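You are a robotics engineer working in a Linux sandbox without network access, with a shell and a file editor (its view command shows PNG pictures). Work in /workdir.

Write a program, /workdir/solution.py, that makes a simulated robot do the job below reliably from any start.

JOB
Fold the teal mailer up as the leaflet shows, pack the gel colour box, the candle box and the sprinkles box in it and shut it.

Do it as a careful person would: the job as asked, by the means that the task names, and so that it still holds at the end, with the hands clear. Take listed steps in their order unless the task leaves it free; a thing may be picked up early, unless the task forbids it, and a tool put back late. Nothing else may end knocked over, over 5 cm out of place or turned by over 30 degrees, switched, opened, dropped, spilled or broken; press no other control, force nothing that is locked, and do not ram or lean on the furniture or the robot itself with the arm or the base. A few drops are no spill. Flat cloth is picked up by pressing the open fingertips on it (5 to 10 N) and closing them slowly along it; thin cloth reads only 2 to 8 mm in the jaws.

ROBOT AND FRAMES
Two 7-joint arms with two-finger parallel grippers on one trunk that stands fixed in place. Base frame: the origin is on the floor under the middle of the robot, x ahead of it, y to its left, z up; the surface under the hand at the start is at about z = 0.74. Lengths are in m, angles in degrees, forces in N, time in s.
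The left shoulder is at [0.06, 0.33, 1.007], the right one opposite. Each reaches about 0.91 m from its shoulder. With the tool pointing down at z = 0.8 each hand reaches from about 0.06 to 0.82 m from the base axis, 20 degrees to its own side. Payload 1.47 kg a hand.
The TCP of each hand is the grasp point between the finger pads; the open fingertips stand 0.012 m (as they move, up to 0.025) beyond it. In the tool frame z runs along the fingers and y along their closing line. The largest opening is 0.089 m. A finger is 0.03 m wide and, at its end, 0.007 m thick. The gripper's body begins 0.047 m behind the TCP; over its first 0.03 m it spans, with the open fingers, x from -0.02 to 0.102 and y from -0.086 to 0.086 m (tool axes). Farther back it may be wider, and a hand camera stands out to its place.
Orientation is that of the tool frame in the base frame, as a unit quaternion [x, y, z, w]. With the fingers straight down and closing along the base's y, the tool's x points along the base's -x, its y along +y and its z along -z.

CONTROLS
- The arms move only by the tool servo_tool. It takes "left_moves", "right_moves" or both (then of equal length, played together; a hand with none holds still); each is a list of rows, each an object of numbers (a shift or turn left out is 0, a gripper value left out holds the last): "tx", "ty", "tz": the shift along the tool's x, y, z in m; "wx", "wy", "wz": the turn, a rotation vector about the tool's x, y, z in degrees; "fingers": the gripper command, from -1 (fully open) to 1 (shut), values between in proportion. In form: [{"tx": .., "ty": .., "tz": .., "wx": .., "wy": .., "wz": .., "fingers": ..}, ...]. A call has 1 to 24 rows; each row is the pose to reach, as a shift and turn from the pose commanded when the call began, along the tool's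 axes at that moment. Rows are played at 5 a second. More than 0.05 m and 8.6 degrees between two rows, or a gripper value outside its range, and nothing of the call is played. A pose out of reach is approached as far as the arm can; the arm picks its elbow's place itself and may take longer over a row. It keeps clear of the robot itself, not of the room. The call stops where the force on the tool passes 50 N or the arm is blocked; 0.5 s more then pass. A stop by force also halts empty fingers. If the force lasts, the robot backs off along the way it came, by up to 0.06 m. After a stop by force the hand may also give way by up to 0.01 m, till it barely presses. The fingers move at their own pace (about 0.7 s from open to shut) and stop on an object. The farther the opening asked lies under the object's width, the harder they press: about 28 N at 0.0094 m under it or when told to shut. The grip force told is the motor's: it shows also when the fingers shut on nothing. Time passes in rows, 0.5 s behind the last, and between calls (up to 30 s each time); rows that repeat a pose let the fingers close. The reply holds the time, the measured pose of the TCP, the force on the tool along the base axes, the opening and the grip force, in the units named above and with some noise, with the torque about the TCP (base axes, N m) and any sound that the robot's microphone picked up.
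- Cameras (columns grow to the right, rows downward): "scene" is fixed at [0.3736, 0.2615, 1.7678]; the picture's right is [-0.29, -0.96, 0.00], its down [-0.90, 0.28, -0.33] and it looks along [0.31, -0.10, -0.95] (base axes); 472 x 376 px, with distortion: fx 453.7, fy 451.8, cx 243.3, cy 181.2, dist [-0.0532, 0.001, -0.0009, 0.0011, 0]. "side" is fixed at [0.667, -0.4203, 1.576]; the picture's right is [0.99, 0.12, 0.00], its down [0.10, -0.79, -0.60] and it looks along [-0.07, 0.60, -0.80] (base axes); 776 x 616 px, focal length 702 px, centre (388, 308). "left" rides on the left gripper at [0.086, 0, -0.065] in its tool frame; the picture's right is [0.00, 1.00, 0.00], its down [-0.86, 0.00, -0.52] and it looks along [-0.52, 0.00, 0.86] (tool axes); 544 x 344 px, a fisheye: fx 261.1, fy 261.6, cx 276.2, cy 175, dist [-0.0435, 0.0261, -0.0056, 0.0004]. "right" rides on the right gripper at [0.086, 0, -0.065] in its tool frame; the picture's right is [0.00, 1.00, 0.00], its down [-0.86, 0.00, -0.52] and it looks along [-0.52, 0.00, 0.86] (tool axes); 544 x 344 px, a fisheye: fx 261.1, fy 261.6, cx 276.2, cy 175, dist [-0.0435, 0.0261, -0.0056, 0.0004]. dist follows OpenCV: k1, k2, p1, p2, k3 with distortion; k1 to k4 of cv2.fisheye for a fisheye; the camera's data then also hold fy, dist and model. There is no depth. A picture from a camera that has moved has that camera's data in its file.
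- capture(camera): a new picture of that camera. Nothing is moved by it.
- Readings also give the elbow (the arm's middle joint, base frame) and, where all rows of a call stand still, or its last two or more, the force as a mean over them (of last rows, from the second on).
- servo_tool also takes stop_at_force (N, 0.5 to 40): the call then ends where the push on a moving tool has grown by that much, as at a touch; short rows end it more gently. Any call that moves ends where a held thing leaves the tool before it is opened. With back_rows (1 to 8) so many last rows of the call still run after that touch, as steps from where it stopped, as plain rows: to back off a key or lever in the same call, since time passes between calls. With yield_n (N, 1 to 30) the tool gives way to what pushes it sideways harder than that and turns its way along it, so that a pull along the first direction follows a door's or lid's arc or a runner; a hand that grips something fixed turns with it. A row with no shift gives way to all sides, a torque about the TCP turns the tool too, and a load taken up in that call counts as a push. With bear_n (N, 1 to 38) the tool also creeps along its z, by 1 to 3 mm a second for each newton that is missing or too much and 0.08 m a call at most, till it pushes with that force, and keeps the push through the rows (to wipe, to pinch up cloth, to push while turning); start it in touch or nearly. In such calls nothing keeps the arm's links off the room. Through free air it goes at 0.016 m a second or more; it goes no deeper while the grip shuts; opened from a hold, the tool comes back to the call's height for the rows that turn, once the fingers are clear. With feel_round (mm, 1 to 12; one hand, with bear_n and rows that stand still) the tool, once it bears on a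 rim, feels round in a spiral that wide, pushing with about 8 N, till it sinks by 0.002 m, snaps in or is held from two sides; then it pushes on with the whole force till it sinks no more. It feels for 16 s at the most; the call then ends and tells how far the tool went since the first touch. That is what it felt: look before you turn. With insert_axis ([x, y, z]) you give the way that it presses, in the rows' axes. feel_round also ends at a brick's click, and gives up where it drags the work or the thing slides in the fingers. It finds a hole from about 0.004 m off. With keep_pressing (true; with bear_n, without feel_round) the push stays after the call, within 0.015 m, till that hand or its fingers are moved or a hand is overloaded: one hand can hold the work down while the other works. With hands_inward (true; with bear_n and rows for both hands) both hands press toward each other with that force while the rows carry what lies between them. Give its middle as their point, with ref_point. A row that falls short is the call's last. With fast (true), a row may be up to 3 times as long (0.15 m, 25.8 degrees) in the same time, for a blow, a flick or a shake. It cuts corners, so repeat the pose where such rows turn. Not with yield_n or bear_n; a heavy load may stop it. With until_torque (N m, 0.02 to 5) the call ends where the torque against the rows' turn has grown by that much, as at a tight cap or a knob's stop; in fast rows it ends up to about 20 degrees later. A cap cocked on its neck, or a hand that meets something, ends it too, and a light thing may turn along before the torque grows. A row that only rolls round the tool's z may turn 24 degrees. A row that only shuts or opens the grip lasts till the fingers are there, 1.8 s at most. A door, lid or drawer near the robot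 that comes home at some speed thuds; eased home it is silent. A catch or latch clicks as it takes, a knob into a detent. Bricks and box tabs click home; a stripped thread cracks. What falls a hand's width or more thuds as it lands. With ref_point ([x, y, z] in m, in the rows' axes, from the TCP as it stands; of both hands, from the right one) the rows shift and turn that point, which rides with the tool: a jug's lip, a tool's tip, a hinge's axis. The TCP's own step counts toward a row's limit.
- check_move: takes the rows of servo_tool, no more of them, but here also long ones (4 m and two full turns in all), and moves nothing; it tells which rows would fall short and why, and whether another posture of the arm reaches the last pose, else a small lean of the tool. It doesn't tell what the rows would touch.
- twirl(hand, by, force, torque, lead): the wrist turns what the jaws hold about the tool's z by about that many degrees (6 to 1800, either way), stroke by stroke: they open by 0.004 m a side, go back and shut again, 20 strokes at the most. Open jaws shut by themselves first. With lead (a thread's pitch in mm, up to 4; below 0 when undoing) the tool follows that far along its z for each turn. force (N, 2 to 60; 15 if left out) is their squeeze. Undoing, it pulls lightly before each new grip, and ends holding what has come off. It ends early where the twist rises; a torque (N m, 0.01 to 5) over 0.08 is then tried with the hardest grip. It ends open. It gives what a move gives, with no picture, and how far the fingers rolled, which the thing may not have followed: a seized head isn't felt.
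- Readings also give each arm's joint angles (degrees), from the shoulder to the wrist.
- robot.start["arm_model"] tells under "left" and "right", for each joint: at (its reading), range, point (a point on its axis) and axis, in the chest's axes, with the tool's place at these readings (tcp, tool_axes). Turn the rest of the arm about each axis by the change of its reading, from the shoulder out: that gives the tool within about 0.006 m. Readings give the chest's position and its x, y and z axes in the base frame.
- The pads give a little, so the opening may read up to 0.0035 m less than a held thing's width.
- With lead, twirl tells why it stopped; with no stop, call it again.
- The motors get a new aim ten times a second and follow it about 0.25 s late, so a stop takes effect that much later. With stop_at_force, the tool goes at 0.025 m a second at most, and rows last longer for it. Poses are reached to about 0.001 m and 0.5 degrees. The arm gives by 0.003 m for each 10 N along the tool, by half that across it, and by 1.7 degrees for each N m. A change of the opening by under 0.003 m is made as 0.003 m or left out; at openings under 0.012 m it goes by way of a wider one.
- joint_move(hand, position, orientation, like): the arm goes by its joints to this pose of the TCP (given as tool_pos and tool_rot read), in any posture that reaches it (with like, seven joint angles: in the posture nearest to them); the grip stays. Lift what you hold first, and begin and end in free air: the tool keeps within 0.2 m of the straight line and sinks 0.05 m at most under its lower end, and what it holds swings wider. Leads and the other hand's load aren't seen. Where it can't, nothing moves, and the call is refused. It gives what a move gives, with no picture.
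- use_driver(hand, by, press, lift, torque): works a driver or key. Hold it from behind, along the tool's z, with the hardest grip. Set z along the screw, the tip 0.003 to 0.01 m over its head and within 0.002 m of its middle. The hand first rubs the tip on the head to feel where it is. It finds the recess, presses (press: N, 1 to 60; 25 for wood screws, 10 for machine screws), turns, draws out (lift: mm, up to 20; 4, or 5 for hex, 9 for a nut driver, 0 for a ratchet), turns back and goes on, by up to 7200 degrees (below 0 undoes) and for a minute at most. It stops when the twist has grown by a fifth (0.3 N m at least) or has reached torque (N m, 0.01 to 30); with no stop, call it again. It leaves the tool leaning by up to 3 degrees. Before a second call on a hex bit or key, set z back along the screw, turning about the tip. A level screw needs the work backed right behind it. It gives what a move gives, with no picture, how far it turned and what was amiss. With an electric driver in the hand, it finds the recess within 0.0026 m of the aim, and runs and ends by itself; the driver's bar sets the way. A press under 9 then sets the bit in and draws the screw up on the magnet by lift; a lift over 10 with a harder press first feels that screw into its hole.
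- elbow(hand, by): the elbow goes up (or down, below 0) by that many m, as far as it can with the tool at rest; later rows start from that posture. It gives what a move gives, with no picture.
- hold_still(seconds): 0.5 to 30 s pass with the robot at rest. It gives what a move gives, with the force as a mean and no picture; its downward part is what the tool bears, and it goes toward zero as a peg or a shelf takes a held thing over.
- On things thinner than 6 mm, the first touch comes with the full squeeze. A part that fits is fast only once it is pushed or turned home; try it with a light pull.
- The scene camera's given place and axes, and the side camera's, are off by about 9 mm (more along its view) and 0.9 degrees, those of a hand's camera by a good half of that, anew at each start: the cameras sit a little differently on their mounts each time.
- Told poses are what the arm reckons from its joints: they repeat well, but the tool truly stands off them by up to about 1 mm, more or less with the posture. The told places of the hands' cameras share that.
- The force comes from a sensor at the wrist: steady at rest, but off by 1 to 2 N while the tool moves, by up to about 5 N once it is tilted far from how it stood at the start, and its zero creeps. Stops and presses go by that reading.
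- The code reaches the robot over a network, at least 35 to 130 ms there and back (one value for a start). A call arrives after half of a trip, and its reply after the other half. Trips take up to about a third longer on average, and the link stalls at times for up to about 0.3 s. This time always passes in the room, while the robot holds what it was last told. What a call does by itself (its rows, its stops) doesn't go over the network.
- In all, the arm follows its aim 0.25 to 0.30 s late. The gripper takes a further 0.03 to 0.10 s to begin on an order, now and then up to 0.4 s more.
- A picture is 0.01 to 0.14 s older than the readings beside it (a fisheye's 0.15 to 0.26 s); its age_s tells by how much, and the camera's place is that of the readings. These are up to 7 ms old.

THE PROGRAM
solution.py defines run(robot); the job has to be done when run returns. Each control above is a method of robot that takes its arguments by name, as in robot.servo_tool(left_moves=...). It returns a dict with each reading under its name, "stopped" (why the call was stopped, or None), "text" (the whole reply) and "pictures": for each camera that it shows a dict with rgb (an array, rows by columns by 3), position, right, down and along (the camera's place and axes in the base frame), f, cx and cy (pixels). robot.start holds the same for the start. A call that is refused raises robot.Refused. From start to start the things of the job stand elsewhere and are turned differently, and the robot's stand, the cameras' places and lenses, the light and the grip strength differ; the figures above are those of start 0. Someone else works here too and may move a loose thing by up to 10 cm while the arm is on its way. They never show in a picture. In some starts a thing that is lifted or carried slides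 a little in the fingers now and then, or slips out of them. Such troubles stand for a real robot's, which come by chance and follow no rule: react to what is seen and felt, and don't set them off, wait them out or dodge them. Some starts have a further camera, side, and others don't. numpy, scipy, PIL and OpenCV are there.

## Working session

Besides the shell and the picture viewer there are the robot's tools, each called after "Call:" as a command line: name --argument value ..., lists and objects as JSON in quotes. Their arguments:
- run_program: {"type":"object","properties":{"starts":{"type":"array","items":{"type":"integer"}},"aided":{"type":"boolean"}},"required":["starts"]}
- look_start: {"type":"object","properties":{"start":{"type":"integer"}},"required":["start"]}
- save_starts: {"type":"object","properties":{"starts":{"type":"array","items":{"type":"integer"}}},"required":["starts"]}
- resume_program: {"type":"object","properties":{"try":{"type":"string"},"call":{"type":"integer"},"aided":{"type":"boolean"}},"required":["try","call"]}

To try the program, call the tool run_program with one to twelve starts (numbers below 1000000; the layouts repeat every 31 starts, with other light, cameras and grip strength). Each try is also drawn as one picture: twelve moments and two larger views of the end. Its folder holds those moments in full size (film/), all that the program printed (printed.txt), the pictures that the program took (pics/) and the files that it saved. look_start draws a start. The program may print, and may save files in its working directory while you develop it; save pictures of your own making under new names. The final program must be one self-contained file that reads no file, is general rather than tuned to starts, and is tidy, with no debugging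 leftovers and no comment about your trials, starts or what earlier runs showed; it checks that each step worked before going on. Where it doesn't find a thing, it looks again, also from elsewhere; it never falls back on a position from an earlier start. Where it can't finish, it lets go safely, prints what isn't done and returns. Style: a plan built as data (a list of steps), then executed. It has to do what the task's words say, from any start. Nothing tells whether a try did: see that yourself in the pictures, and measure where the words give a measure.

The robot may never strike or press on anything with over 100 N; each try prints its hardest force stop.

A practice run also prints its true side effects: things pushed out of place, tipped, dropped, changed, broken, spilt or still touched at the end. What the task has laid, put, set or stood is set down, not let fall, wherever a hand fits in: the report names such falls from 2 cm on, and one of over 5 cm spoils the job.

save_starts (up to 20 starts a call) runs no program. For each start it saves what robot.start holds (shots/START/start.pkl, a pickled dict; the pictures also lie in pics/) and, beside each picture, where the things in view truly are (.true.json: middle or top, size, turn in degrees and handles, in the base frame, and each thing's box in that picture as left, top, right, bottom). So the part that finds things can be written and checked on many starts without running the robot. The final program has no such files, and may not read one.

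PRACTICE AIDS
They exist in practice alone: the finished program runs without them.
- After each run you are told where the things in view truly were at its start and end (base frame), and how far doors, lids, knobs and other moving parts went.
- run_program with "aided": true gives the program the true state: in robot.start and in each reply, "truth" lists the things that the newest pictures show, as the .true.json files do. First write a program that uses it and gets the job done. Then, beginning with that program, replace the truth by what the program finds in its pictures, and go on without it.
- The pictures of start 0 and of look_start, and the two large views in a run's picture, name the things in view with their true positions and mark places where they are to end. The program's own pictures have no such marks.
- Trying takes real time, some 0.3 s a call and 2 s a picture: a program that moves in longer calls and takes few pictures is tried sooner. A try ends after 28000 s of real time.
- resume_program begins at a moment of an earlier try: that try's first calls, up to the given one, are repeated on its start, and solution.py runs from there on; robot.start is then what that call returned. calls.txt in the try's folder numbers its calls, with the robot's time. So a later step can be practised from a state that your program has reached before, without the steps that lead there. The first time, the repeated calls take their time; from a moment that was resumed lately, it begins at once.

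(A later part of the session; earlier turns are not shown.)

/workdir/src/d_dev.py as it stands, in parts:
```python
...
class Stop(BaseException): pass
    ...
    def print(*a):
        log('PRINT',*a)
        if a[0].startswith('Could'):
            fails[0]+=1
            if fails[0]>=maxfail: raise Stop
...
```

Call:
run_program --starts '[0,1,7,19,10]' --aided true

```text
start 0: the program ran to its end; ended at 528 s after 311 calls; force stops 0; side effects: none; picture: runs/047_start0/film.png
truly, at the start (base frame, m): teal mailer middle [0.576, 0.279, 0.741], turned -99.0 degrees; gel colour box middle [0.674, -0.097, 0.757], turned -100.0 degrees; teal mailer inside top [0.58, 0.278, 0.743], turned -99.0 degrees; candle box middle [0.494, -0.058, 0.757], turned -99.0 degrees; sprinkles box middle [0.584, -0.077, 0.758], turned -106.0 degrees; teal mailer right front ear middle [0.458, 0.16, 0.741], turned to -0.0 degrees (shut 90.0, open 0.0); teal mailer front wall middle [0.477, 0.293, 0.741], turned to 0.0 degrees (shut 90.0, open 0.0); teal mailer right outer wall middle [0.555, 0.138, 0.741], turned to 0.0 degrees (shut 90.0, open 0.0); teal mailer right wall top middle [0.549, 0.101, 0.741], turned to 0.0 degrees (shut 90.0, open 0.0); teal mailer right inner wall middle [0.544, 0.064, 0.741], turned to 0.0 degrees (shut 90.0, open 0.0); teal mailer left front ear middle [0.498, 0.427, 0.741], turned to -0.0 degrees (shut 90.0, open 0.0); black slate board middle [0.584, -0.077, 0.744], turned -102.0 degrees; teal mailer right back ear middle [0.654, 0.13, 0.741], turned to 0.0 degrees (shut 90.0, open 0.0); teal mailer back wall middle [0.675, 0.264, 0.741], turned to -0.0 degrees (shut 90.0, open 0.0); teal mailer left outer wall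 middle [0.597, 0.42, 0.741], turned to 0.0 degrees (shut 90.0, open 0.0); teal mailer left wall top middle [0.602, 0.456, 0.741], turned to 0.0 degrees (shut 90.0, open 0.0)
truly, at the end (base frame, m): teal mailer middle [0.395, 0.472, 0.741], turned 160.0 degrees; gel colour box middle [0.392, 0.284, 0.749], turned -59.0 degrees; teal mailer inside top [0.393, 0.468, 0.743], turned 160.0 degrees; candle box middle [0.494, -0.058, 0.757], turned -99.0 degrees; sprinkles box middle [0.584, -0.077, 0.758], turned -106.0 degrees; teal mailer lid middle [0.368, 0.4, 0.874], turned to -10.6 degrees (shut 90.0, open 0.0); teal mailer tuck flap middle [0.362, 0.384, 0.967], turned to -0.9 degrees (shut 90.0, open 0.0); teal mailer left lid wing middle [0.483, 0.357, 0.875], turned to 0.0 degrees (shut 90.0, open 0.0); teal mailer back wall middle [0.372, 0.41, 0.776], turned to 90.8 degrees (shut 90.0, open 0.0); teal mailer left wall top middle [0.493, 0.435, 0.81], turned to 79.9 degrees (shut 90.0, open 0.0); teal mailer left back ear middle [0.481, 0.401, 0.774], turned to 89.6 degrees (shut 90.0, open 0.0); teal mailer right lid wing middle [0.253, 0.443, 0.875], turned to 1.4 degrees (shut 90.0, open 0.0); teal mailer left front ear middle [0.506, 0.47, 0.775], turned to 89.6 degrees (shut 90.0, open 0.0); teal mailer left outer wall middle [0.496, 0.434, 0.776], turned to 89.7 degrees (shut 90.0, open 0.0); teal mailer left inner wall middle [0.49, 0.437, 0.777], turned to 99.4 degrees (shut 90.0, open 0.0); teal mailer right back ear middle [0.284, 0.474, 0.774], turned to 89.6 degrees (shut 90.0, open 0.0)
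truly, parts that move: teal mailer right front ear turns from 90 (shut) to 0 (open) degrees: -0 at the start, -1.5 to 160.4 on the way, 89.6 at the end; teal mailer front wall turns from 90 (shut) to 0 (open) degrees: 0 at the start, 0 to 134.7 on the way, 88.9 at the end; teal mailer right outer wall turns from 90 (shut) to 0 (open) degrees: 0 at the start, -0.3 to 90.4 on the way, 89.7 at the end; teal mailer right wall top turns from 90 (shut) to 0 (open) degrees: 0 at the start, 0 to 81.1 on the way, 79.3 at the end; teal mailer right inner wall turns from 90 (shut) to 0 (open) degrees: 0 at the start, 0 to 129 on the way, 100 at the end; teal mailer left front ear turns from 90 (shut) to 0 (open) degrees: -0 at the start, -1.5 to 155 on the way, 89.6 at the end; teal mailer right back ear turns from 90 (shut) to 0 (open) degrees: 0 at the start, 0 to 157.4 on the way, 89.6 at the end; teal mailer back wall turns from 90 (shut) to 0 (open) degrees: -0 at the start, -1.6 to 132.1 on the way, 90.8 at the end

start 1: the program ran to its end; ended at 765 s after 460 calls; force stops 1, the hardest at 50 N; side effects: none; picture: runs/047_start1/film.png
truly, at the start (base frame, m): teal mailer middle [0.585, 0.175, 0.741], turned -6.0 degrees; gel colour box middle [0.556, -0.24, 0.757], turned 171.0 degrees; teal mailer inside top [0.586, 0.179, 0.743], turned -6.0 degrees; candle box middle [0.591, -0.06, 0.757], turned 172.0 degrees; sprinkles box middle [0.574, -0.15, 0.758], turned 165.0 degrees; teal mailer left wall top middle [0.406, 0.194, 0.741], turned to 0.0 degrees (shut 90.0, open 0.0); teal mailer left outer wall middle [0.443, 0.191, 0.741], turned to -0.0 degrees (shut 90.0, open 0.0); teal mailer left inner wall middle [0.37, 0.198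, 0.741], turned to -0.0 degrees (shut 90.0, open 0.0); teal mailer left back ear middle [0.462, 0.288, 0.741], turned to 0.0 degrees (shut 90.0, open 0.0); teal mailer left front ear middle [0.44, 0.091, 0.741], turned to -0.0 degrees (shut 90.0, open 0.0); black slate board middle [0.574, -0.15, 0.744], turned 169.0 degrees; teal mailer left lid wing middle [0.485, 0.388, 0.741], turned to 0.0 degrees (shut 90.0, open 0.0); teal mailer back wall middle [0.596, 0.275, 0.741], turned to -0.0 degrees (shut 90.0, open 0.0); teal mailer front wall middle [0.574, 0.076, 0.741], turned to 0.0 degrees (shut 90.0, open 0.0); teal mailer lid middle [0.606, 0.374, 0.741], turned to 0.0 degrees (shut 90.0, open 0.0)
truly, at the end (base frame, m): teal mailer middle [0.484, 0.131, 0.741], turned -89.0 degrees; teal mailer inside top [0.488, 0.131, 0.743], turned -89.0 degrees; candle box middle [0.503, 0.1, 0.752], turned -175.0 degrees; sprinkles box middle [0.506, 0.128, 0.772], turned -175.0 degrees; teal mailer left wall top middle [0.482, 0.236, 0.81], turned to 80.5 degrees (shut 90.0, open 0.0); teal mailer right wall top middle [0.487, 0.026, 0.81], turned to 75.0 degrees (shut 90.0, open 0.0); black slate board middle [0.574, -0.15, 0.744], turned 169.0 degrees; teal mailer left outer wall middle [0.482, 0.239, 0.776], turned to 89.7 degrees (shut 90.0, open 0.0); teal mailer right outer wall middle [0.487, 0.022, 0.776], turned to 89.8 degrees (shut 90.0, open 0.0); teal mailer left front ear middle [0.445, 0.235, 0.775], turned to 89.6 degrees (shut 90.0, open 0.0); teal mailer left lid wing middle [0.482, 0.228, 0.782], turned to 89.5 degrees (shut 90.0, open 0.0); teal mailer left inner wall middle [0.482, 0.232, 0.777], turned to 98.8 degrees (shut 90.0, open 0.0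); teal mailer right front ear middle [0.45, 0.025, 0.775], turned to 89.6 degrees (shut 90.0, open 0.0); teal mailer right inner wall middle [0.487, 0.029, 0.778], turned to 104.1 degrees (shut 90.0, open 0.0); teal mailer right lid wing middle [0.486, 0.035, 0.782], turned to 93.7 degrees (shut 90.0, open 0.0); teal mailer left back ear middle [0.518, 0.237, 0.774], turned to 89.6 degrees (shut 90.0, open 0.0)
truly, parts that move: teal mailer left wall top turns from 90 (shut) to 0 (open) degrees: 0 at the start, -0.1 to 81.1 on the way, 80.5 at the end; teal mailer left outer wall turns from 90 (shut) to 0 (open) degrees: -0 at the start, -0 to 90.4 on the way, 89.7 at the end; teal mailer left inner wall turns from 90 (shut) to 0 (open) degrees: -0 at the start, -0.3 to 110.3 on the way, 98.8 at the end; teal mailer left back ear turns from 90 (shut) to 0 (open) degrees: 0 at the start, -1 to 161 on the way, 89.6 at the end; teal mailer left front ear turns from 90 (shut) to 0 (open) degrees: -0 at the start, -1.7 to 155.5 on the way, 89.6 at the end; teal mailer left lid wing turns from 90 (shut) to 0 (open) degrees: 0 at the start, -1.7 to 151.1 on the way, 89.5 at the end; teal mailer back wall turns from 90 (shut) to 0 (open) degrees: -0 at the start, -1.6 to 141.6 on the way, 91.1 at the end; teal mailer front wall turns from 90 (shut) to 0 (open) degrees: 0 at the start, 0 to 134.8 on the way, 89.2 at the end

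start 7: the program ran to its end; ended at 467 s after 295 calls; force stops 0; side effects: none; picture: runs/047_start7/film.png
truly, at the start (base frame, m): teal mailer middle [0.449, 0.255, 0.741], turned -73.0 degrees; gel colour box middle [0.557, -0.107, 0.757], turned -76.0 degrees; teal mailer inside top [0.453, 0.256, 0.743], turned -73.0 degrees; candle box middle [0.377, -0.145, 0.757], turned -75.0 degrees; sprinkles box middle [0.467, -0.126, 0.758], turned -82.0 degrees; black slate board middle [0.467, -0.126, 0.744], turned -78.0 degrees; teal mailer right inner wall middle [0.512, 0.048, 0.741], turned to 0.0 degrees (shut 90.0, open 0.0); teal mailer front wall middle [0.353, 0.225, 0.741], turned to 0.0 degrees (shut 90.0, open 0.0); teal mailer right wall top middle [0.501, 0.083, 0.741], turned to 0.0 degrees (shut 90.0, open 0.0); teal mailer right front ear middle [0.393, 0.097, 0.741], turned to -0.0 degrees (shut 90.0, open 0.0); teal mailer right outer wall middle [0.491, 0.119, 0.741], turned to 0.0 degrees (shut 90.0, open 0.0); teal mailer back wall middle [0.545, 0.284, 0.741], turned to -0.0 degrees (shut 90.0, open 0.0); teal mailer left front ear middle [0.314, 0.355, 0.741], turned to -0.0 degrees (shut 90.0, open 0.0); teal mailer left outer wall middle [0.407, 0.391, 0.741], turned to 0.0 degrees (shut 90.0, open 0.0); teal mailer right back ear middle [0.583, 0.155, 0.741], turned to 0.0 degrees (shut 90.0, open 0.0); teal mailer left wall top middle [0.396, 0.427, 0.741], turned to 0.0 degrees (shut 90.0, open 0.0)
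truly, at the end (base frame, m): teal mailer middle [0.535, 0.24, 0.741], turned -104.0 degrees; gel colour box middle [0.557, -0.107, 0.757], turned -76.0 degrees; teal mailer inside top [0.539, 0.239, 0.743], turned -104.0 degrees; candle box middle [0.377, -0.145, 0.757], turned -75.0 degrees; sprinkles box middle [0.467, -0.126, 0.758], turned -82.0 degrees; teal mailer right inner wall middle [0.506, 0.119, 0.819], turned to 72.5 degrees (shut 90.0, open 0.0); teal mailer right wall top middle [0.499, 0.093, 0.798], turned to 23.4 degrees (shut 90.0, open 0.0); teal mailer right front ear middle [0.469, 0.148, 0.779], turned to 88.8 degrees (shut 90.0, open 0.0); teal mailer right outer wall middle [0.505, 0.114, 0.768], turned to 50.9 degrees (shut 90.0, open 0.0); teal mailer right back ear middle [0.557, 0.126, 0.782], turned to 88.9 degrees (shut 90.0, open 0.0); teal mailer right lid wing middle [0.626, 0.092, 0.862], turned to -1.3 degrees (shut 90.0, open 0.0); teal mailer front wall middle [0.465, 0.257, 0.775], turned to 80.5 degrees (shut 90.0, open 0.0); teal mailer lid middle [0.654, 0.212, 0.862], turned to -12.3 degrees (shut 90.0, open 0.0); teal mailer left inner wall middle [0.586, 0.449, 0.754], turned to 17.7 degrees (shut 90.0, open 0.0); teal mailer back wall middle [0.611, 0.222, 0.774], turned to 71.4 degrees (shut 90.0, open 0.0); teal mailer left lid wing middle [0.683, 0.331, 0.863], turned to -0.0 degrees (shut 90.0, open 0.0)
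truly, parts that move: teal mailer right inner wall turns from 90 (shut) to 0 (open) degrees: 0 at the start, 0 to 131.1 on the way, 72.5 at the end; teal mailer front wall turns from 90 (shut) to 0 (open) degrees: 0 at the start, 0 to 134.6 on the way, 80.5 at the end; teal mailer right wall top turns from 90 (shut) to 0 (open) degrees: 0 at the start, 0 to 49.5 on the way, 23.4 at the end; teal mailer right front ear turns from 90 (shut) to 0 (open) degrees: -0 at the start, -0.9 to 158.8 on the way, 88.8 at the end; teal mailer right outer wall turns from 90 (shut) to 0 (open) degrees: 0 at the start, -0.3 to 90.4 on the way, 50.9 at the end; teal mailer back wall turns from 90 (shut) to 0 (open) degrees: -0 at the start, -1.6 to 131.6 on the way, 71.4 at the end; teal mailer left front ear turns from 90 (shut) to 0 (open) degrees: -0 at the start, -0.9 to 155.5 on the way, 88.4 at the end; teal mailer left outer wall turns from 90 (shut) to 0 (open) degrees: 0 at the start, 0 to 9.9 on the way, 0.1 at the end

start 19: the program ran to its end; ended at 913 s after 553 calls; force stops 0; side effects: none; picture: runs/047_start19/film.png
truly, at the start (base frame, m): teal mailer middle [0.575, 0.068, 0.741], turned 22.0 degrees; gel colour box middle [0.417, -0.253, 0.757], turned 79.0 degrees; teal mailer inside top [0.573, 0.072, 0.743], turned 22.0 degrees; candle box middle [0.597, -0.293, 0.757], turned 80.0 degrees; sprinkles box middle [0.507, -0.273, 0.758], turned 73.0 degrees; teal mailer left back ear middle [0.412, 0.111, 0.741], turned to 0.0 degrees (shut 90.0, open 0.0); teal mailer left outer wall middle [0.442, 0.016, 0.741], turned to 0.0 degrees (shut 90.0, open 0.0); teal mailer left wall top middle [0.407, 0.002, 0.741], turned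 to 0.0 degrees (shut 90.0, open 0.0); teal mailer back wall middle [0.537, 0.162, 0.741], turned to -0.0 degrees (shut 90.0, open 0.0); black slate board middle [0.507, -0.273, 0.744], turned 77.0 degrees; teal mailer left inner wall middle [0.373, -0.012, 0.741], turned to 0.0 degrees (shut 90.0, open 0.0); teal mailer left lid wing middle [0.387, 0.209, 0.741], turned to 0.0 degrees (shut 90.0, open 0.0); teal mailer left front ear middle [0.486, -0.074, 0.741], turned to -0.0 degrees (shut 90.0, open 0.0); teal mailer lid middle [0.501, 0.253, 0.741], turned to 0.0 degrees (shut 90.0, open 0.0); teal mailer front wall middle [0.611, -0.025, 0.741], turned to 0.0 degrees (shut 90.0, open 0.0); teal mailer right back ear middle [0.663, 0.21, 0.741], turned to 0.0 degrees (shut 90.0, open 0.0)
truly, at the end (base frame, m): teal mailer middle [0.485, 0.135, 0.741], turned -84.0 degrees; gel colour box middle [0.48, 0.206, 0.752], turned -176.0 degrees; teal mailer inside top [0.489, 0.135, 0.743], turned -84.0 degrees; candle box middle [0.494, 0.069, 0.752], turned -174.0 degrees; sprinkles box middle [0.483, 0.137, 0.753], turned -175.0 degrees; teal mailer right wall top middle [0.495, 0.03, 0.81], turned to 76.0 degrees (shut 90.0, open 0.0); teal mailer left wall top middle [0.475, 0.24, 0.81], turned to 80.3 degrees (shut 90.0, open 0.0); teal mailer right lid wing middle [0.489, 0.039, 0.814], turned to 93.6 degrees (shut 90.0, open 0.0); teal mailer left lid wing middle [0.471, 0.23, 0.814], turned to 92.2 degrees (shut 90.0, open 0.0); black slate board middle [0.507, -0.273, 0.744], turned 77.0 degrees; teal mailer right outer wall middle [0.495, 0.027, 0.776], turned to 89.8 degrees (shut 90.0, open 0.0); teal mailer left outer wall middle [0.474, 0.243,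 0.776], turned to 89.7 degrees (shut 90.0, open 0.0); teal mailer right front ear middle [0.459, 0.027, 0.774], turned to 89.6 degrees (shut 90.0, open 0.0); teal mailer right inner wall middle [0.495, 0.034, 0.778], turned to 103.2 degrees (shut 90.0, open 0.0); teal mailer left front ear middle [0.438, 0.236, 0.774], turned to 89.6 degrees (shut 90.0, open 0.0); teal mailer left inner wall middle [0.475, 0.236, 0.777], turned to 99.0 degrees (shut 90.0, open 0.0)
truly, parts that move: teal mailer left back ear turns from 90 (shut) to 0 (open) degrees: 0 at the start, 0 to 159 on the way, 89.6 at the end; teal mailer left outer wall turns from 90 (shut) to 0 (open) degrees: 0 at the start, 0 to 90.4 on the way, 89.7 at the end; teal mailer left wall top turns from 90 (shut) to 0 (open) degrees: 0 at the start, -2.6 to 81.9 on the way, 80.3 at the end; teal mailer back wall turns from 90 (shut) to 0 (open) degrees: -0 at the start, -1.8 to 130.4 on the way, 90.6 at the end; teal mailer left inner wall turns from 90 (shut) to 0 (open) degrees: 0 at the start, 0 to 125.6 on the way, 99 at the end; teal mailer left lid wing turns from 90 (shut) to 0 (open) degrees: 0 at the start, -0.1 to 154.4 on the way, 92.2 at the end; teal mailer left front ear turns from 90 (shut) to 0 (open) degrees: -0 at the start, -0.6 to 155.3 on the way, 89.6 at the end; teal mailer lid turns from 90 (shut) to 0 (open) degrees: 0 at the start, -25.5 to 80.4 on the way, 64.8 at the end

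start 10: the program ran to its end; ended at 890 s after 545 calls; force stops 0; side effects: none; picture: runs/047_start10/film.png
truly, at the start (base frame, m): teal mailer middle [0.487, 0.076, 0.741], turned -71.0 degrees; gel colour box middle [0.608, -0.291, 0.757], turned -88.0 degrees; teal mailer inside top [0.491, 0.078, 0.743], turned -71.0 degrees; candle box middle [0.424, -0.291, 0.757], turned -87.0 degrees; sprinkles box middle [0.516, -0.291, 0.758], turned -94.0 degrees; teal mailer front wall middle [0.392, 0.044, 0.741], turned to 0.0 degrees (shut 90.0, open 0.0); black slate board middle [0.516, -0.291, 0.744], turned -90.0 degrees; teal mailer left outer wall middle [0.441, 0.211, 0.741], turned to 0.0 degrees (shut 90.0, open 0.0); teal mailer back wall middle [0.582, 0.109, 0.741], turned to -0.0 degrees (shut 90.0, open 0.0); teal mailer left front ear middle [0.349, 0.172, 0.741], turned to -0.0 degrees (shut 90.0, open 0.0); teal mailer right outer wall middle [0.533, -0.058, 0.741], turned to 0.0 degrees (shut 90.0, open 0.0); teal mailer left wall top middle [0.429, 0.247, 0.741], turned to 0.0 degrees (shut 90.0, open 0.0); teal mailer right front ear middle [0.437, -0.083, 0.741], turned to -0.0 degrees (shut 90.0, open 0.0); teal mailer left back ear middle [0.537, 0.236, 0.741], turned to 0.0 degrees (shut 90.0, open 0.0); teal mailer right back ear middle [0.625, -0.019, 0.741], turned to 0.0 degrees (shut 90.0, open 0.0); teal mailer right wall top middle [0.545, -0.094, 0.741], turned to 0.0 degrees (shut 90.0, open 0.0)
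truly, at the end (base frame, m): teal mailer middle [0.504, 0.137, 0.741], turned -82.0 degrees; gel colour box middle [0.493, 0.205, 0.752], turned 8.0 degrees; teal mailer inside top [0.508, 0.138, 0.743], turned -82.0 degrees; candle box middle [0.515, 0.07, 0.752], turned 8.0 degrees; sprinkles box middle [0.505, 0.136, 0.753], turned 8.0 degrees; teal mailer left wall top middle [0.489, 0.241, 0.81], turned to 79.2 degrees (shut 90.0, open 0.0); teal mailer right wall top middle [0.519, 0.033, 0.81], turned to 75.8 degrees (shut 90.0, open 0.0); teal mailer left lid wing middle [0.486, 0.232, 0.804], turned to 91.7 degrees (shut 90.0, open 0.0); teal mailer right lid wing middle [0.513, 0.042, 0.804], turned to 93.4 degrees (shut 90.0, open 0.0); black slate board middle [0.516, -0.291, 0.744], turned -90.0 degrees; teal mailer left outer wall middle [0.489, 0.244, 0.776], turned to 89.7 degrees (shut 90.0, open 0.0); teal mailer right outer wall middle [0.52, 0.03, 0.776], turned to 89.8 degrees (shut 90.0, open 0.0); teal mailer left front ear middle [0.453, 0.236, 0.774], turned to 89.6 degrees (shut 90.0, open 0.0); teal mailer right front ear middle [0.483, 0.028, 0.774], turned to 89.6 degrees (shut 90.0, open 0.0); teal mailer left inner wall middle [0.49, 0.237, 0.777], turned to 100.1 degrees (shut 90.0, open 0.0); teal mailer right inner wall middle [0.519, 0.037, 0.778], turned to 103.4 degrees (shut 90.0, open 0.0)
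truly, parts that move: teal mailer front wall turns from 90 (shut) to 0 (open) degrees: 0 at the start, 0 to 134.4 on the way, 90.3 at the end; teal mailer left outer wall turns from 90 (shut) to 0 (open) degrees: 0 at the start, 0 to 90.4 on the way, 89.7 at the end; teal mailer back wall turns from 90 (shut) to 0 (open) degrees: -0 at the start, -1.6 to 130.3 on the way, 90.4 at the end; teal mailer left front ear turns from 90 (shut) to 0 (open) degrees: -0 at the start, -0.4 to 155.3 on the way, 89.6 at the end; teal mailer right outer wall turns from 90 (shut) to 0 (open) degrees: 0 at the start, -0.3 to 90.4 on the way, 89.8 at the end; teal mailer left wall top turns from 90 (shut) to 0 (open) degrees: 0 at the start, -3.4 to 80.8 on the way, 79.2 at the end; teal mailer right front ear turns from 90 (shut) to 0 (open) degrees: -0 at the start, -0.5 to 158.9 on the way, 89.6 at the end; teal mailer left back ear turns from 90 (shut) to 0 (open) degrees: 0 at the start, 0 to 159.4 on the way, 89.6 at the end
```

```bash
cd /workdir/src; ./sm 5
```

```text
/workdir/runs/047_start0/
== 4.2 fold_ear 1 -1 #140 t258 | 
PRINT Could not fold the right ears in: the fold ('ear', 1, -1) stands at only 30 degrees
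== 8.1 put_in gel colour box -1 #282 t481 | 
PRINT Could not pack the gel colour box: a pose is out of reach
PRINT Could not pack the gel colour box: a pose is out of reach
PRINT Could not pack the gel colour box: a pose is out of reach
PRINT stopped by the harness
== end bw=91 fw=89 lbe=90 lfe=90 liw=99 low=90 lwt=80 l=-11 rbe=90 rfe=90 riw=100 row=90 rwt=79
/workdir/runs/047_start1/
== 1.4 raise_back #68 t93 | 
PRINT Could not raise the back wall: the fold ('wall', 1) stands at only 66 degrees
== 13.3 inspect #448 t745 | 
PRINT The mailer is folded, packed and shut.
== end bw=91 fw=89 lbe=90 lfe=90 liw=99 llw=90 low=90 lwt=80 l=91 rbe=90 rfe=90 riw=104 rlw=94 row=90 rwt=75 tf=89
/workdir/runs/047_start7/
== 1.3 kink_front #50 t68 | 
PRINT Could not raise the back wall: the mailer does not look as it should
== 1.3 kink_front #93 t132 | 
PRINT Could not raise the back wall: the mailer does not look as it should
== 5.4 roll_side 1 #282 t441 | 
PRINT Could not lock the right side wall: a pose is out of reach
PRINT Could not lock the right side wall: a pose is out of reach
PRINT stopped by the harness
== end bw=71 fw=80 lbe=90 lfe=88 liw=18 lwt=3 l=-12 rbe=89 rfe=89 riw=72 row=51 rwt=23
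/workdir/runs/047_start10/
== 6.0 hold_right_wall #204 t346 | bw=87 fw=86 lbe=90 lfe=90 liw=21 l=-12 rbe=90 rfe=90 riw=100 row=90 rwt=80
PRINT Could not lock the left side wall: a pose is out of reach
== 13.3 inspect #417 t698 | 
PRINT Could not shut the lid: the lid has not stayed shut
== 13.3 inspect #475 t783 | 
PRINT Could not shut the lid: the lid has not stayed shut
== 13.3 inspect #533 t870 | 
PRINT The mailer is folded, packed and shut.
== end bw=90 fw=90 lbe=90 lfe=90 liw=100 llw=92 low=90 lwt=79 l=73 rbe=90 rfe=90 riw=103 rlw=93 row=90 rwt=76 tf=102
/workdir/runs/047_start19/
== 1.3 kink_front #52 t80 | 
PRINT Could not raise the back wall: the fold ('wall', -1) stands at only 2 degrees
== 12.1 fold_wing -1 #407 t675 | 
PRINT Could not fold the left wing: the fold ('wing', -1) stands at only 16 degrees
== 13.3 inspect #483 t809 | 
PRINT Could not shut the lid: the lid has not stayed shut
== 13.3 inspect #541 t893 | 
PRINT Could not shut the lid: the lid has not stayed shut
PRINT stopped by the harness
== end bw=91 fw=90 lbe=90 lfe=90 liw=99 llw=92 low=90 lwt=80 l=65 rbe=90 rfe=90 riw=103 rlw=94 row=90 rwt=76 tf=104
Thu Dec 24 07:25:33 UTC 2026
```

```bash
cd /workdir/src; grep -E '^look|^PRINT|^== [0-9]+\.0' ../runs/047_start1/log.txt | sed 's/^look //' | cut -c1-140
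```

```text
== 0.0 survey #0 t0 | 
== 1.0 take_handle #15 t17 | 
#20 take_handle ag 0.96 0.3s err 1.4,0.8,-0.1
#25 pry_side ag 0.95 0.3s err 1.6,0.6,-0.1
#36 pry_side ag 0.94 0.5s err 1.6,0.4,-0.2 in-=22(19)
#42 drag ag 0.92 0.3s err 1.5,1.5,-0.5
#47 drag ag 0.91 0.3s err -2.4,2.1,-0.3
#55 kink_front ag 0.58/0.58 2.0s err -3.6,3.4,-0.2
#59 kink_front ag 0.62/0.62 2.0s err -3.8,3.6,-0.4 in-=39(32)
#68 kink_front ag 0.75/0.75 2.7s err -2.9,3.8,-0.1 wa-=30(30)
#72 raise_back ag 0.77/0.77 1.8s err -2.6,3.6,-0.3
#79 raise_back ag 0.93 0.5s err -0.4,1.3,0.0 wa+=90(91)
#88 raise_back ag 0.96 0.5s err -2.0,0.8,-0.5 wa+=66(68)
PRINT Could not raise the back wall: the fold ('wall', 1) stands at only 66 degrees
#103 take_stock ag 1.00 0.9s err -1.2,0.8,-0.2 wa-=28(30) wa+=68(68) lid=-9(-9) flap=0(-1) ea--=0(1) ea-+=0(-1) wi-=2(0) ou-=3(2) to-=1(7) i
== 1.0 take_handle #107 t179 | bw=68 fw=30 liw=32 low=2 lwt=7 l=-9 rlw=2
#112 raise_back ag 0.89 0.2s err -1.2,1.6,-0.5 to-=-0(7)
#119 raise_back ag 0.97 0.5s err 0.8,1.2,-0.1 wa+=92(104) lid=10(-8) wi-=7(0) to-=-4(7)
#128 raise_back ag 0.84 0.5s err -0.4,1.5,-0.1 wa+=74(77) to-=-3(7)
== 2.0 pin_floor 1 #128 t234 | bw=77 fw=30 liw=32 low=2 lwt=7 l=-22 rlw=-3
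#134 pin_floor ag 0.95 0.3s err -2.4,2.1,-0.3
#140 raise_front ag 0.96 0.3s err -2.7,1.6,-0.2
#148 raise_front ag 0.85 0.5s err -1.9,1.9,0.0 wa-=79(80)
== 3.0 pin_floor 1 #148 t285 | bw=64 fw=80 liw=32 lwt=7 l=-22 rlw=-6
#155 lay_handle_back ag 0.77/0.77 1.4s err -1.2,1.3,0.1
#162 fold_ear ag 0.94 0.6s err -1.5,1.3,0.2 ea-+=94(92)
#169 fold_ear ag 0.98 0.6s err -1.2,1.5,0.0 ea--=88(88)
== 4.0 pin_floor -1 #169 t323 | bw=63 fw=73 lbe=92 lfe=88 liw=13 lwt=4 l=-22 rlw=-6
#174 pin_floor ag 0.98 0.3s err 0.0,1.5,-0.1
#182 fold_ear ag 0.95 0.7s err -1.2,1.0,-0.4 ea++=89(93)
#189 fold_ear ag 0.97 0.6s err -1.0,1.4,-0.3 ea+-=87(90)
== 5.0 pin_floor -1 #189 t355 | bw=64 fw=72 lbe=92 lfe=88 liw=13 low=2 lwt=4 l=-22 rbe=93 rfe=90 rlw=-6
#194 pry_side ag 0.98 0.5s err -1.3,1.0,-0.2
#204 pry_side ag 0.98 0.6s err -2.0,1.1,-0.2 in+=28(32)
#213 pull_walls_up ag 0.96 0.3s err -1.3,1.1,-0.2
#224 raise_side ag 0.98 0.3s err -2.7,1.8,-0.1
#233 raise_side ag 0.95 1.0s err -1.3,2.1,0.0 ou+=83(90)
== 6.0 hold_right_wall #244 t433 | bw=89 fw=85 lbe=90 lfe=90 liw=13 lwt=5 l=-22 rbe=90 rfe=90 riw=100 rlw=-6 row=90 rwt=80
#250 hold_right_wall ag 0.95 0.3s err -0.5,0.2,-0.2
#260 raise_side ag 0.99 0.4s err -0.1,-0.1,-0.2
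#269 raise_side ag 0.97 0.7s err -0.7,-0.3,-0.1 ea-+=83(90) ou-=91(90) to-=14(28) in-=70(54)
== 7.0 set_tray #278 t488 | bw=89 fw=89 lbe=90 lfe=90 liw=98 low=90 lwt=81 l=-22 rbe=90 rfe=90 riw=101 rlw=-6 row=90 rwt=79
== 8.0 pick gel colour box #283 t499 | bw=89 fw=89 lbe=90 lfe=90 liw=98 low=90 lwt=81 l=-22 rbe=90 rfe=90 riw=101 rlw=-6 row=90 rwt=78
#286 right gel foot 8.0 557,-242,-9 err 1.0,-1.6,0.1
#288 right gel foot 8.0 556,-239,171 err -0.5,0.6,-0.5
#290 right gel foot 8.0 555,-239,171 err -0.8,0.5,-0.2
#297 put_in ag 0.97 0.5s err -0.6,-0.6,-0.1 wa-=98(89)
#298 right gel foot 86.5 479,153,-0 err 0.2,0.8,-0.2
#304 right gel foot 3.0 485,153,-1 err 2.3,1.7,-0.5
== 9.0 pick candle box #307 t529 | bw=89 fw=89 lbe=90 lfe=90 liw=98 low=90 lwt=81 l=-22 rbe=90 rfe=90 riw=101 rlw=-6 row=90 rwt=78
#310 right can foot 8.0 594,-57,171 err 2.5,2.5,-1.2
#312 right can foot 8.0 591,-59,172 err -0.2,1.0,-0.5
#314 right can foot 8.0 590,-59,172 err -0.6,1.3,-0.3
#321 put_in ag 0.99 0.4s err -0.8,0.5,-0.4
#322 right can foot 86.5 481,106,4 err 1.4,3.4,4.3
#328 right can foot 3.0 509,100,11 err 5.3,0.2,1.5
== 10.0 pick sprinkles box #331 t557 | bw=89 fw=89 lbe=90 lfe=90 liw=98 low=90 lwt=81 l=-23 rbe=90 rfe=90 riw=101 rlw=-6 row=90 rwt=78
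#334 right spr foot 8.0 574,-150,164 err -0.0,0.4,-0.8
#336 right spr foot 8.0 573,-149,165 err -0.9,1.2,-0.2
#338 right spr foot 8.0 573,-149,165 err -1.0,1.0,-0.2
#345 put_in ag 0.98 0.3s err -0.5,0.1,-0.2
#346 right spr foot 86.5 499,125,10 err -0.4,0.3,-0.6
#352 right spr foot 3.0 None 
#354 right spr foot 3.0 None 
#356 right spr foot 3.0 516,135,9 err 13.8,9.9,-2.0
== 11.0 set_tray #356 t582 | bw=89 fw=89 lbe=90 lfe=90 liw=98 low=90 lwt=81 l=-23 rbe=90 rfe=90 riw=101 rlw=-6 row=90 rwt=78
#361 set_tray ag 0.99 0.3s err -1.4,0.1,-0.4
#367 set_tray ag 0.99 0.3s err -1.0,0.3,-0.4
#377 pinch_lid ag 0.98 0.5s err -1.9,0.5,-0.4
#385 fold_flap ag 0.96 0.5s err 0.3,-1.7,-0.3 lid=5(-2)
#392 fold_flap ag 0.93 0.6s err -0.4,-1.0,-0.1 flap=81(85) wi-=5(-1)
#399 fold_wing ag 0.97 0.6s err 0.7,-0.7,-0.4 wi+=98(94)
== 12.0 hold_beside_wing #399 t662 | bw=90 fw=89 lbe=90 lfe=90 liw=99 low=90 lwt=81 rbe=90 rfe=90 riw=103 rlw=94 row=90 rwt=76 tf=85
#406 hold_beside_wing ag 0.96 0.4s err -0.9,-0.1,-0.1
#412 hold_beside_wing ag 0.91 0.8s err -0.9,1.1,-0.2 lid=1(-2)
#419 fold_wing ag 0.93 0.7s err -0.6,1.2,-0.2 wi-=86(90)
== 13.0 lower_lid #419 t699 | bw=90 fw=90 lbe=90 lfe=90 liw=99 llw=90 low=90 lwt=81 l=-8 rbe=90 rfe=90 riw=104 rlw=94 row=90 rwt=76 tf=85
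#425 lower_lid ag 0.95 0.5s err -2.2,0.2,-0.0
#435 lower_lid ag 0.99 0.9s err 0.2,2.3,0.0 lid=52(53)
#439 tuck ag 0.99 0.9s err -0.1,0.9,0.1 flap=84(84)
#455 take_stock ag 0.94 1.0s err -0.0,-0.8,-0.5 wa-=91(89) wa+=89(91) lid=89(91) flap=88(89) wi-=91(90) wi+=99(94)
PRINT The mailer is folded, packed and shut.
```

```bash
cd /workdir/src; ./lg 047_start1 291 356 | grep -v ^look
```

```text
#291 t506 pick:12 L 0,-1,0 R -1,0,0
#292 t508 pick:13 L 0,-1,0 R 0,0,0
#293 t510 pick:14 L 0,-1,0 R 0,0,0
== 8.1 put_in gel colour box -1 #293 t510 | 
#294 t514 put_in:9 gel=480,152,836/-180/0 L 0,-1,0 R 0,0,-1
#299 t516 put_in:15 gel=484,152,784/-180/0 L 0,-1,0 R 0,-1,-1
#300 t520 put_in:16 m480,128,741/-90/0 gel=484,152,752/-180/0 L 0,-1,0 R 0,0,0 stopped in row 13 (right hand): the force on the tool changed by as much as was asked; the 
#301 t521 put_in:17 L 0,-1,0 R 0,0,-1
#302 t522 put_in:18 L 0,-1,0 R 0,0,0
== 8.2 push_aside gel colour box -1 #302 t522 | 
#303 t524 seen_in_tray:3 L 0,-1,0 R -1,0,0
#305 t525 push_aside:5 L 0,-1,0 R 0,0,0
#306 t527 push_aside:6 L 0,-1,0 R -1,0,0 stopped in row 7 (right hand): the force on the tool changed by as much as was asked; the commanded pose now lies on the row's li
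#307 t529 push_aside:8 L 0,-1,0 R 0,0,0
== 9.0 pick candle box #307 t529 | bw=89 fw=89 lbe=90 lfe=90 liw=98 low=90 lwt=81 l=-22 rbe=90 rfe=90 riw=101 rlw=-6 row=90 rwt=78
#308 t530 find:4 L 0,-1,0 R 0,-1,0
#311 t533 pick:6 m495,124,741/-80/0 l=-23 gel=496,148,752/-170/0 L 0,-1,0 R -1,0,0
#313 t535 pick:6 L 0,-1,0 R 0,0,0
#315 t537 pick:12 L 0,-1,0 R -1,0,0
#316 t540 pick:13 m497,124,741/-79/0 gel=496,148,752/-169/0 L 0,-1,0 R 0,0,0
#317 t541 pick:14 can=592,-60,758/172/0 L 0,-1,0 R 0,0,0
== 9.1 put_in candle box 1 #317 t541 | 
#318 t545 put_in:9 can=480,104,836/180/0 L 0,-1,0 R 0,0,-1
#323 t547 put_in:15 can=504,100,784/-169/0 L 0,0,0 R -1,0,0
#324 t549 put_in:16 can=504,100,770/-169/0 L 0,-1,0 R -1,0,0 stopped in row 7 (right hand): the force on the tool changed by as much as was asked; the commanded pose now 
#325 t550 put_in:17 can=504,100,760/-170/25 L 0,-1,0 R 0,0,-1
#326 t551 put_in:18 L 0,-1,0 R -1,1,-1
== 9.2 push_aside candle box 1 #326 t551 | 
#327 t553 seen_in_tray:3 L 0,0,0 R -1,0,0
#329 t554 push_aside:5 L 0,-1,0 R -1,0,-1
#330 t556 push_aside:6 can=504,100,760/-169/24 L 0,-1,0 R -1,0,0 stopped in row 5 (right hand): the force on the tool changed by as much as was asked; the commanded pose 
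#331 t557 push_aside:8 can=504,100,760/-169/25 L 0,-1,0 R -1,0,-1
== 10.0 pick sprinkles box #331 t557 | bw=89 fw=89 lbe=90 lfe=90 liw=98 low=90 lwt=81 l=-23 rbe=90 rfe=90 riw=101 rlw=-6 row=90 rwt=78
#332 t559 find:4 L 0,-1,0 R 0,0,0
#335 t562 pick:6 L 0,-1,0 R -1,0,0
#337 t563 pick:6 L 0,-1,0 R 0,0,-1
#339 t564 pick:12 L 0,-1,0 R 0,0,0
#340 t566 pick:13 L 0,-1,0 R 0,-1,0
#341 t568 pick:14 L 0,-1,0 R 0,0,0
== 10.1 put_in sprinkles box 0 #341 t568 | 
#342 t571 put_in:9 spr=500,124,836/-169/0 L 0,-1,0 R 0,0,-1
#347 t574 put_in:15 can=504,100,760/-169/23 spr=504,124,788/-170/0 L 0,-1,0 R -1,0,2
#348 t576 put_in:16 can=504,98,752/-170/0 spr=502,124,772/-169/0 L 0,-1,0 R -1,-1,0 stopped in row 7 (right hand): the force on the tool changed by as much as was asked; 
#349 t577 put_in:17 spr=502,124,772/-169/2 L 0,-1,0 R -1,0,0
#350 t578 put_in:18 L 0,-1,0 R 0,0,0
== 10.2 seen_in_tray sprinkles box #350 t578 | 
#351 t580 seen_in_tray:3 L 0,-1,0 R 0,0,0
#353 t581 seen_in_tray:3 L -1,-1,0 R -1,0,-1
#355 t582 seen_in_tray:3 L 0,-1,0 R -1,0,0
== 11.0 set_tray #356 t582 | bw=89 fw=89 lbe=90 lfe=90 liw=98 low=90 lwt=81 l=-23 rbe=90 rfe=90 riw=101 rlw=-6 row=90 rwt=78
```

```bash
cd /workdir/src; cat jl | head -12; ./jl 047_start10 right 146 207 | awk 'NR%2==1' | cut -c1-120; ./lg 047_start10 205 206 400; python3 - <<'E'
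import pickle
D=pickle.load(open('/workdir/runs/047_start1/data.pkl','rb'))
for d in D:
    if d[0] in(305,306): print(d[2]['text'][:420], d[2]['right_tool_pos'],d[2]['right_grip_width'])
E
```

```text
#!/usr/bin/env python3
import sys,pickle,numpy as np
D=pickle.load(open(f'/workdir/runs/{sys.argv[1]}/data.pkl','rb'));h=sys.argv[2];old=None
for d in D:
    if int(sys.argv[3])<=d[0]<=int(sys.argv[4]) and h+'_joint angles' in d[2]:
        q=np.array(d[2][h+'_joint angles'])
        if old is None or abs(q-old).max()>6: print(d[0],d[1],*q.round().astype(int),'|',*(np.array(d[2][h+'_elbow'])*1000).astype(int));old=q
        for l in d[2]['text'].split('\n'):
            if 'reach' in l: print(l)
146 fold_ear:16 78 42 -29 95 39 43 120 | 132 -110 1194
151 pry_right:1 94 14 -44 124 -4 36 101 | 87 -219 1282
156 pry_side:11 79 29 -34 130 -13 4 67 | 123 -156 1241
163 pry_side:22 84 17 -39 130 -18 15 67 | 106 -211 1276
179 turn_hand:4 84 8 -47 113 7 62 124 | 105 -257 1292
187 raise_side:8 46 20 -10 131 -15 23 63 | 170 -230 1265
189 raise_side:8 28 20 13 131 15 3 39 | 185 -250 1265
191 raise_side:8 -7 43 52 130 15 -24 26 | 288 -315 1197
196 roll_side:2 44 71 36 44 117 -70 -88 | 248 -106 1062
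202 press_top:4 46 72 40 32 116 -79 -97 | 239 -98 1058
204 press_top:7 47 74 40 27 116 -80 -99 | 234 -91 1052
right hand out of reach, approached as far as the arm can: row 1 (row 1: the arm is stretched; short by 0.022 m and 0.0 
#205 t348 turn_hand:4 L 0,1,16 R 0,-1,0 right hand out of reach, approached as far as the arm can: row 1 (row 1: the arm is stretched; short by 0.022 m and 0.0 degrees)
PRINT Could not lock the left side wall: a pose is out of reach
#206 t348 withdraw:6 L 0,0,17 R 0,-1,0
clock: 525.1
left_tool_pos: [0.5187, 0.4091, 0.9643]
left_tool_rot: [0.626, 0.629, -0.324, 0.327]
left_force: [-0.7, -0.1, -0.2]
left_ft_torque: [0.02, -0.08, 0.07]
left_grip_width: 0.0
left_grasp_force: 22.1
left_joint angles: [-30.9, 18.7, -1.2, 103.7, 44.6, 93.2, 45.8]
left_elbow: [0.1831, 0.4049, 1.2682]
right_tool_pos: [0.4817, 0.1131, 0.7943]
right_tool_rot: [-0.002, 0.997, 0.001, 0.071]
right_force: [-0.3, 0.3 [0.4817, 0.1131, 0.7943] 0.0
clock: 527.4
left_tool_pos: [0.5187, 0.4092, 0.9642]
left_tool_rot: [0.626, 0.628, -0.325, 0.328]
left_force: [-0.7, 0.0, -0.4]
left_ft_torque: [0.01, -0.08, 0.07]
left_grip_width: 0.0
left_grasp_force: 21.7
left_joint angles: [-30.9, 18.8, -1.2, 103.7, 44.6, 93.2, 45.8]
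left_elbow: [0.1831, 0.4049, 1.2682]
right_tool_pos: [0.4815, 0.1132, 0.7761]
right_tool_rot: [-0.002, 0.997, 0.001, 0.071]
right_force: [-0.2, 0.5, [0.4815, 0.1132, 0.7761] 0.0
```

```bash
cd /workdir/src; ./jl 047_start7 right 255 284 | cut -c1-130; echo; ./jl 047_start0 right 205 284 | cut -c1-130; cat ../dev/kin.py | cut -c1-200
```

```text
255 pull_walls_up:4 78 44 -33 85 26 59 124 | 137 -106 1187
266 turn_hand:4 82 6 -43 114 4 61 123 | 104 -266 1294
267 turn_hand:5 63 -2 -19 124 -11 48 46 | 93 -302 1301
274 raise_side:8 57 24 -18 126 -7 25 60 | 162 -200 1255
275 raise_side:8 -11 46 50 137 9 -29 26 | 297 -333 1187
276 raise_side:8 44 23 1 125 24 5 37 | 177 -216 1257
277 raise_side:8 63 30 -19 103 5 36 58 | 160 -169 1236
278 raise_side:8 2 45 50 123 24 -23 20 | 289 -282 1190
279 raise_side:9 24 44 37 116 43 -37 15 | 262 -205 1187
283 roll_side:2 50 80 41 25 114 -72 -94 | 224 -81 1020
right hand out of reach, approached as far as the arm can: row 10 (row 10: the arm is stretched; short by 0.003 m and 6.0 degrees)
right hand out of reach, approached as far as the arm can: row 1 (row 1: the arm is stretched; short by 0.012 m and 6.0 degrees)

205 pull_walls_up:10 58 52 -6 56 5 73 150 | 205 -110 1146
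206 turn_hand:4 56 11 -9 106 2 63 144 | 127 -247 1284
207 turn_hand:5 52 7 -2 114 -12 54 65 | 113 -263 1292
214 raise_side:8 48 28 -3 116 -16 31 72 | 187 -196 1241
215 raise_side:8 16 40 24 129 -11 -29 61 | 270 -245 1201
216 raise_side:8 41 28 6 117 -3 8 64 | 197 -204 1239
217 raise_side:8 52 36 -2 89 -9 42 71 | 194 -161 1212
218 raise_side:8 25 42 25 115 -3 -20 58 | 260 -213 1194
219 raise_side:9 61 43 -6 110 26 -22 54 | 178 -124 1185
223 roll_side:2 87 60 -45 78 18 44 64 | 111 -61 1122
229 let_go:2 92 52 -48 82 14 50 66 | 87 -76 1159
233 turn_hand:4 89 16 -53 104 14 66 46 | 102 -217 1279
234 turn_hand:5 48 8 -3 110 -8 59 -119 | 123 -265 1290
235 approach:3 50 48 4 65 -12 64 -110 | 221 -132 1161
239 clamp:3 49 54 4 67 -12 57 -109 | 232 -126 1138
244 slide:3 33 34 6 102 -13 39 -132 | 229 -213 1222
271 slide:3 38 26 5 115 -15 33 -126 | 197 -219 1246
272 let_go:2 36 16 8 115 -12 44 -128 | 160 -247 1275
273 find:4 25 -7 1 129 0 58 -124 | 75 -321 1304
276 pick:6 29 50 -9 63 1 72 -56 | 291 -213 1155
280 pick:12 28 52 -9 66 0 66 -57 | 296 -210 1144
283 put_in:9 44 37 11 85 -16 54 -119 | 210 -172 1208
class Arm:
    """Kinematics of one arm, from the model that the robot gives."""
    def __init__(s,start,hand):
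        m=start['arm_model'][hand];C=np.array(start['chest axes']).T;o=np.array(start['chest position'])
        s.q0=np.array(m['at']);s.lo,s.hi=np.array(m['range']).T
        s.pt=np.array(m['point'])@C.T+o;s.ax=np.array(m['axis'])@C.T;s.ax/=np.linalg.norm(s.ax,axis=1)[:,None]
        s.tcp=C@m['tcp']+o;s.R0=Rot.from_quat(start[hand+'_tool_rot']).as_matrix()
    def fk(s,q):
        R=np.eye(3);t=np.zeros(3);pts=[];axs=[]
        for a,p,Q in zip(s.ax,s.pt,Rot.from_rotvec(s.ax*np.radians(q-s.q0)[:,None]).as_matrix()):
            pts.append(R@p+t);axs.append(R@a);t=t+R@(p-Q@p);R=R@Q
        return R@s.tcp+t,R@s.R0,np.array(pts),np.array(axs)
    def solve(s,p,R,q,swivel=None,n=60):
        q=np.array(q,float)
        for _ in range(n):
            p1,R1,pts,axs=s.fk(q)
            e=np.r_[p-p1,0.3*Rot.from_matrix(R@R1.T).as_rotvec()]
            J=np.r_[np.cross(axs,p1-pts).T,0.3*axs.T]
            miss=np.linalg.norm(e)
            if swivel is not None:
                J=np.r_[J,0.05*np.eye(7)[2:3]];e=np.r_[e,0.05*np.radians(swivel-q[2])]
            d=np.degrees(np.linalg.solve(J.T@J+1e-4*np.eye(7),J.T@e))
            if np.abs(d).max()<0.01: break
            q=q+d*min(1,15/np.abs(d).max())
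        return q,miss
    def posture(s,p,R,swivel=0.0):
        w=p-R[:,2]*0.25-s.pt[0]
        q=np.array([np.degrees(np.arctan2(w[1],w[0]))*s.ax[0,2],10,0,110,0,60,0.])
        R1=s.fk(q)[1];q[6]=np.degrees(np.arctan2(R1[:,1]@R[:,0],R1[:,0]@R[:,0]))*np.sign(s.ax[6]@s.R0[:,2])
        q,miss=s.solve(p,R,q,swivel)
        q[[0,2,4,6]]=(q[[0,2,4,6]]+180)%360-180
        return q,miss
```

```bash
cd /workdir/src; ./lg 047_start0 283 294 260; ./lg 047_start0 141 148 200;  ./lg 047_start7 44 58 200; ./lg 047_start19 56 66 200;  ./lg 047_start19 408 415 200
```

```text
#283 t485 put_in:9 m366,279,741/-152/0 bw=91 lwt=80 l=-10 gel=480,164,836/0/0 L 0,0,0 R 1,0,0
look #286 put_in ag 0.07/0.94 2.5s err -1.7,-4.9,-0.8
look #287 right gel foot 86.5 None 
#288 t491 put_in:15 m394,467,741/162/0 gel=392,284,836/-59/0 L 0,0,0 R 0,0,0 right hand out of reach, approached as far as the arm can: row 8 (row 8: the arm is stretched; short by 0.011 m and 4.0 degrees)
PRINT Could not pack the gel colour box: a pose is out of reach
#289 t492 withdraw:6 m395,467,741/161/0 L 0,0,0 R 0,0,0
#290 t493 withdraw:13 L 0,0,0 R 0,0,0
#291 t494 withdraw:6 L 0,0,0 R 0,0,0
#292 t499 withdraw:9 gel=392,284,770/-59/0 L 0,0,0 R 0,0,0
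#293 t501 withdraw:9 gel=392,284,748/-59/0 L 0,0,0 R 0,0,1 stopped in row 9 (right hand): the force on the tool changed by as much as was asked; the commanded pose now lies on the row's line, as far along as the tool got
#294 t503 withdraw:13 m395,469,741/161/0 L 0,0,0 R 0,0,0 right hand out of reach, approached as far as the arm can: row 7 (row 7: the arm is stretched; short by 0.019 m and 0.0 degrees)
#141 t261 fold_ear:14 L -1,-1,25 R 1,1,0
#142 t264 fold_ear:15 fw=70 rbe=89 rfe=160 L -1,-1,25 R 1,1,0
#143 t267 W fold_ear:16 L -1,-1,25 R 1,1,1
#144 t269 fold_ear:17 rfe=91 L -1,-1,25 R 1,1,0
look #147 fold_ear ag 0.97 0.5s err -0.1,-0.3,-0.2 ea+-=30(91) ea++=96(89)
PRINT Could not fold the right ears in: the fold ('ear', 1, -1) stands at only 30 degrees
#148 t271 withdraw:6 L -1,-1,25 R 0,1,0
#47 t63 lift_tail:7 m439,244,781/-90/18 bw=-2 fw=2 liw=67 low=8 L 0,0,0 R 1,-1,1
#48 t65 lift_tail:9 L 0,0,0 R 1,-1,0
#49 t66 lift_tail:10 m444,245,765/-90/9 bw=2 liw=68 low=10 rlw=5 fw=0 L -1,-1,0 R 2,0,0
#50 t68 lift_tail:11 m441,246,768/-90/8 lfe=3 liw=38 lwt=6 rlw=3 low=0 bw=0 L 0,-1,0 R 1,-1,0
== 1.3 kink_front #50 t68 | 
#51 t71 approach:3 m441,246,766/-90/8 lfe=4 L 0,0,0 R 1,-1,0
look #54 kink_front ag 0.48/0.48 2.1s err 1.7,4.0,-0.6
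PRINT Could not raise the back wall: the mailer does not look as it should
#55 t75 withdraw:6 L 0,0,0 R 1,-1,0
#56 t77 withdraw:13 L 0,0,0 R 1,-1,0
#57 t78 withdraw:6 m440,247,766/-90/8 lfe=3 L 0,0,0 R 1,-1,0
#58 t80 withdraw:13 m432,225,741/-96/0 rlw=0 lfe=0 L 0,0,0 R 1,-1,1
#57 t88 bear_down:2 m483,246,752/-93/9 bw=5 fw=9 l=3 rlw=7 lfe=0 L 0,3,14 R 0,0,0
#58 t89 press_harder:3 L 1,2,18 R 0,0,0
#59 t94 kink_front:5 m443,248,803/-92/68 bw=8 fw=67 l=5 rlw=4 L 0,2,18 R 0,1,1
#60 t96 kink_front:6 m474,247,775/-92/30 fw=30 l=2 rlw=2 bw=0 L 0,2,19 R 2,0,0
#61 t98 kink_front:7 m470,249,776/-93/29 L 0,0,0 R 0,1,1
#62 t99 kink_front:8 m469,254,756/-94/11 L 0,0,0 R 0,0,1
look #65 kink_front ag 0.81 0.4s err -0.4,-0.5,0.0 wa-=2(30)
PRINT Could not raise the back wall: the fold ('wall', -1) stands at only 2 degrees
#66 t101 withdraw:6 m469,254,755/-94/11 L 0,0,0 R 0,1,1
#408 t678 fold_wing:8 m483,132,742/-89/0 can=486,64,752/-179/0 spr=480,134,752/-179/0 L -1,-1,1 R 1,-1,2
#409 t681 fold_wing:9 m484,131,741/-90/0 llw=148 lwt=80 l=-10 rwt=78 gel=484,200,752/179/0 can=488,64,752/-179/0 spr=484,132,752/-180/0 L 1,-2,0 R 1,1,0
#410 t690 W fold_wing:10 llw=147 gel=484,202,752/180/0 spr=482,134,752/-180/0 L 2,-2,0 R 1,0,1
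#411 t692 fold_wing:11 m483,132,742/-89/0 bw=89 llw=87 spr=482,134,752/-179/0 L 0,-1,0 R 1,-1,1
look #414 fold_wing ag 0.88 0.8s err -0.4,0.2,-0.2 wi-=16(87)
PRINT Could not fold the left wing: the fold ('wing', -1) stands at only 16 degrees
#415 t694 withdraw:6 L 0,-1,0 R 0,0,1
```

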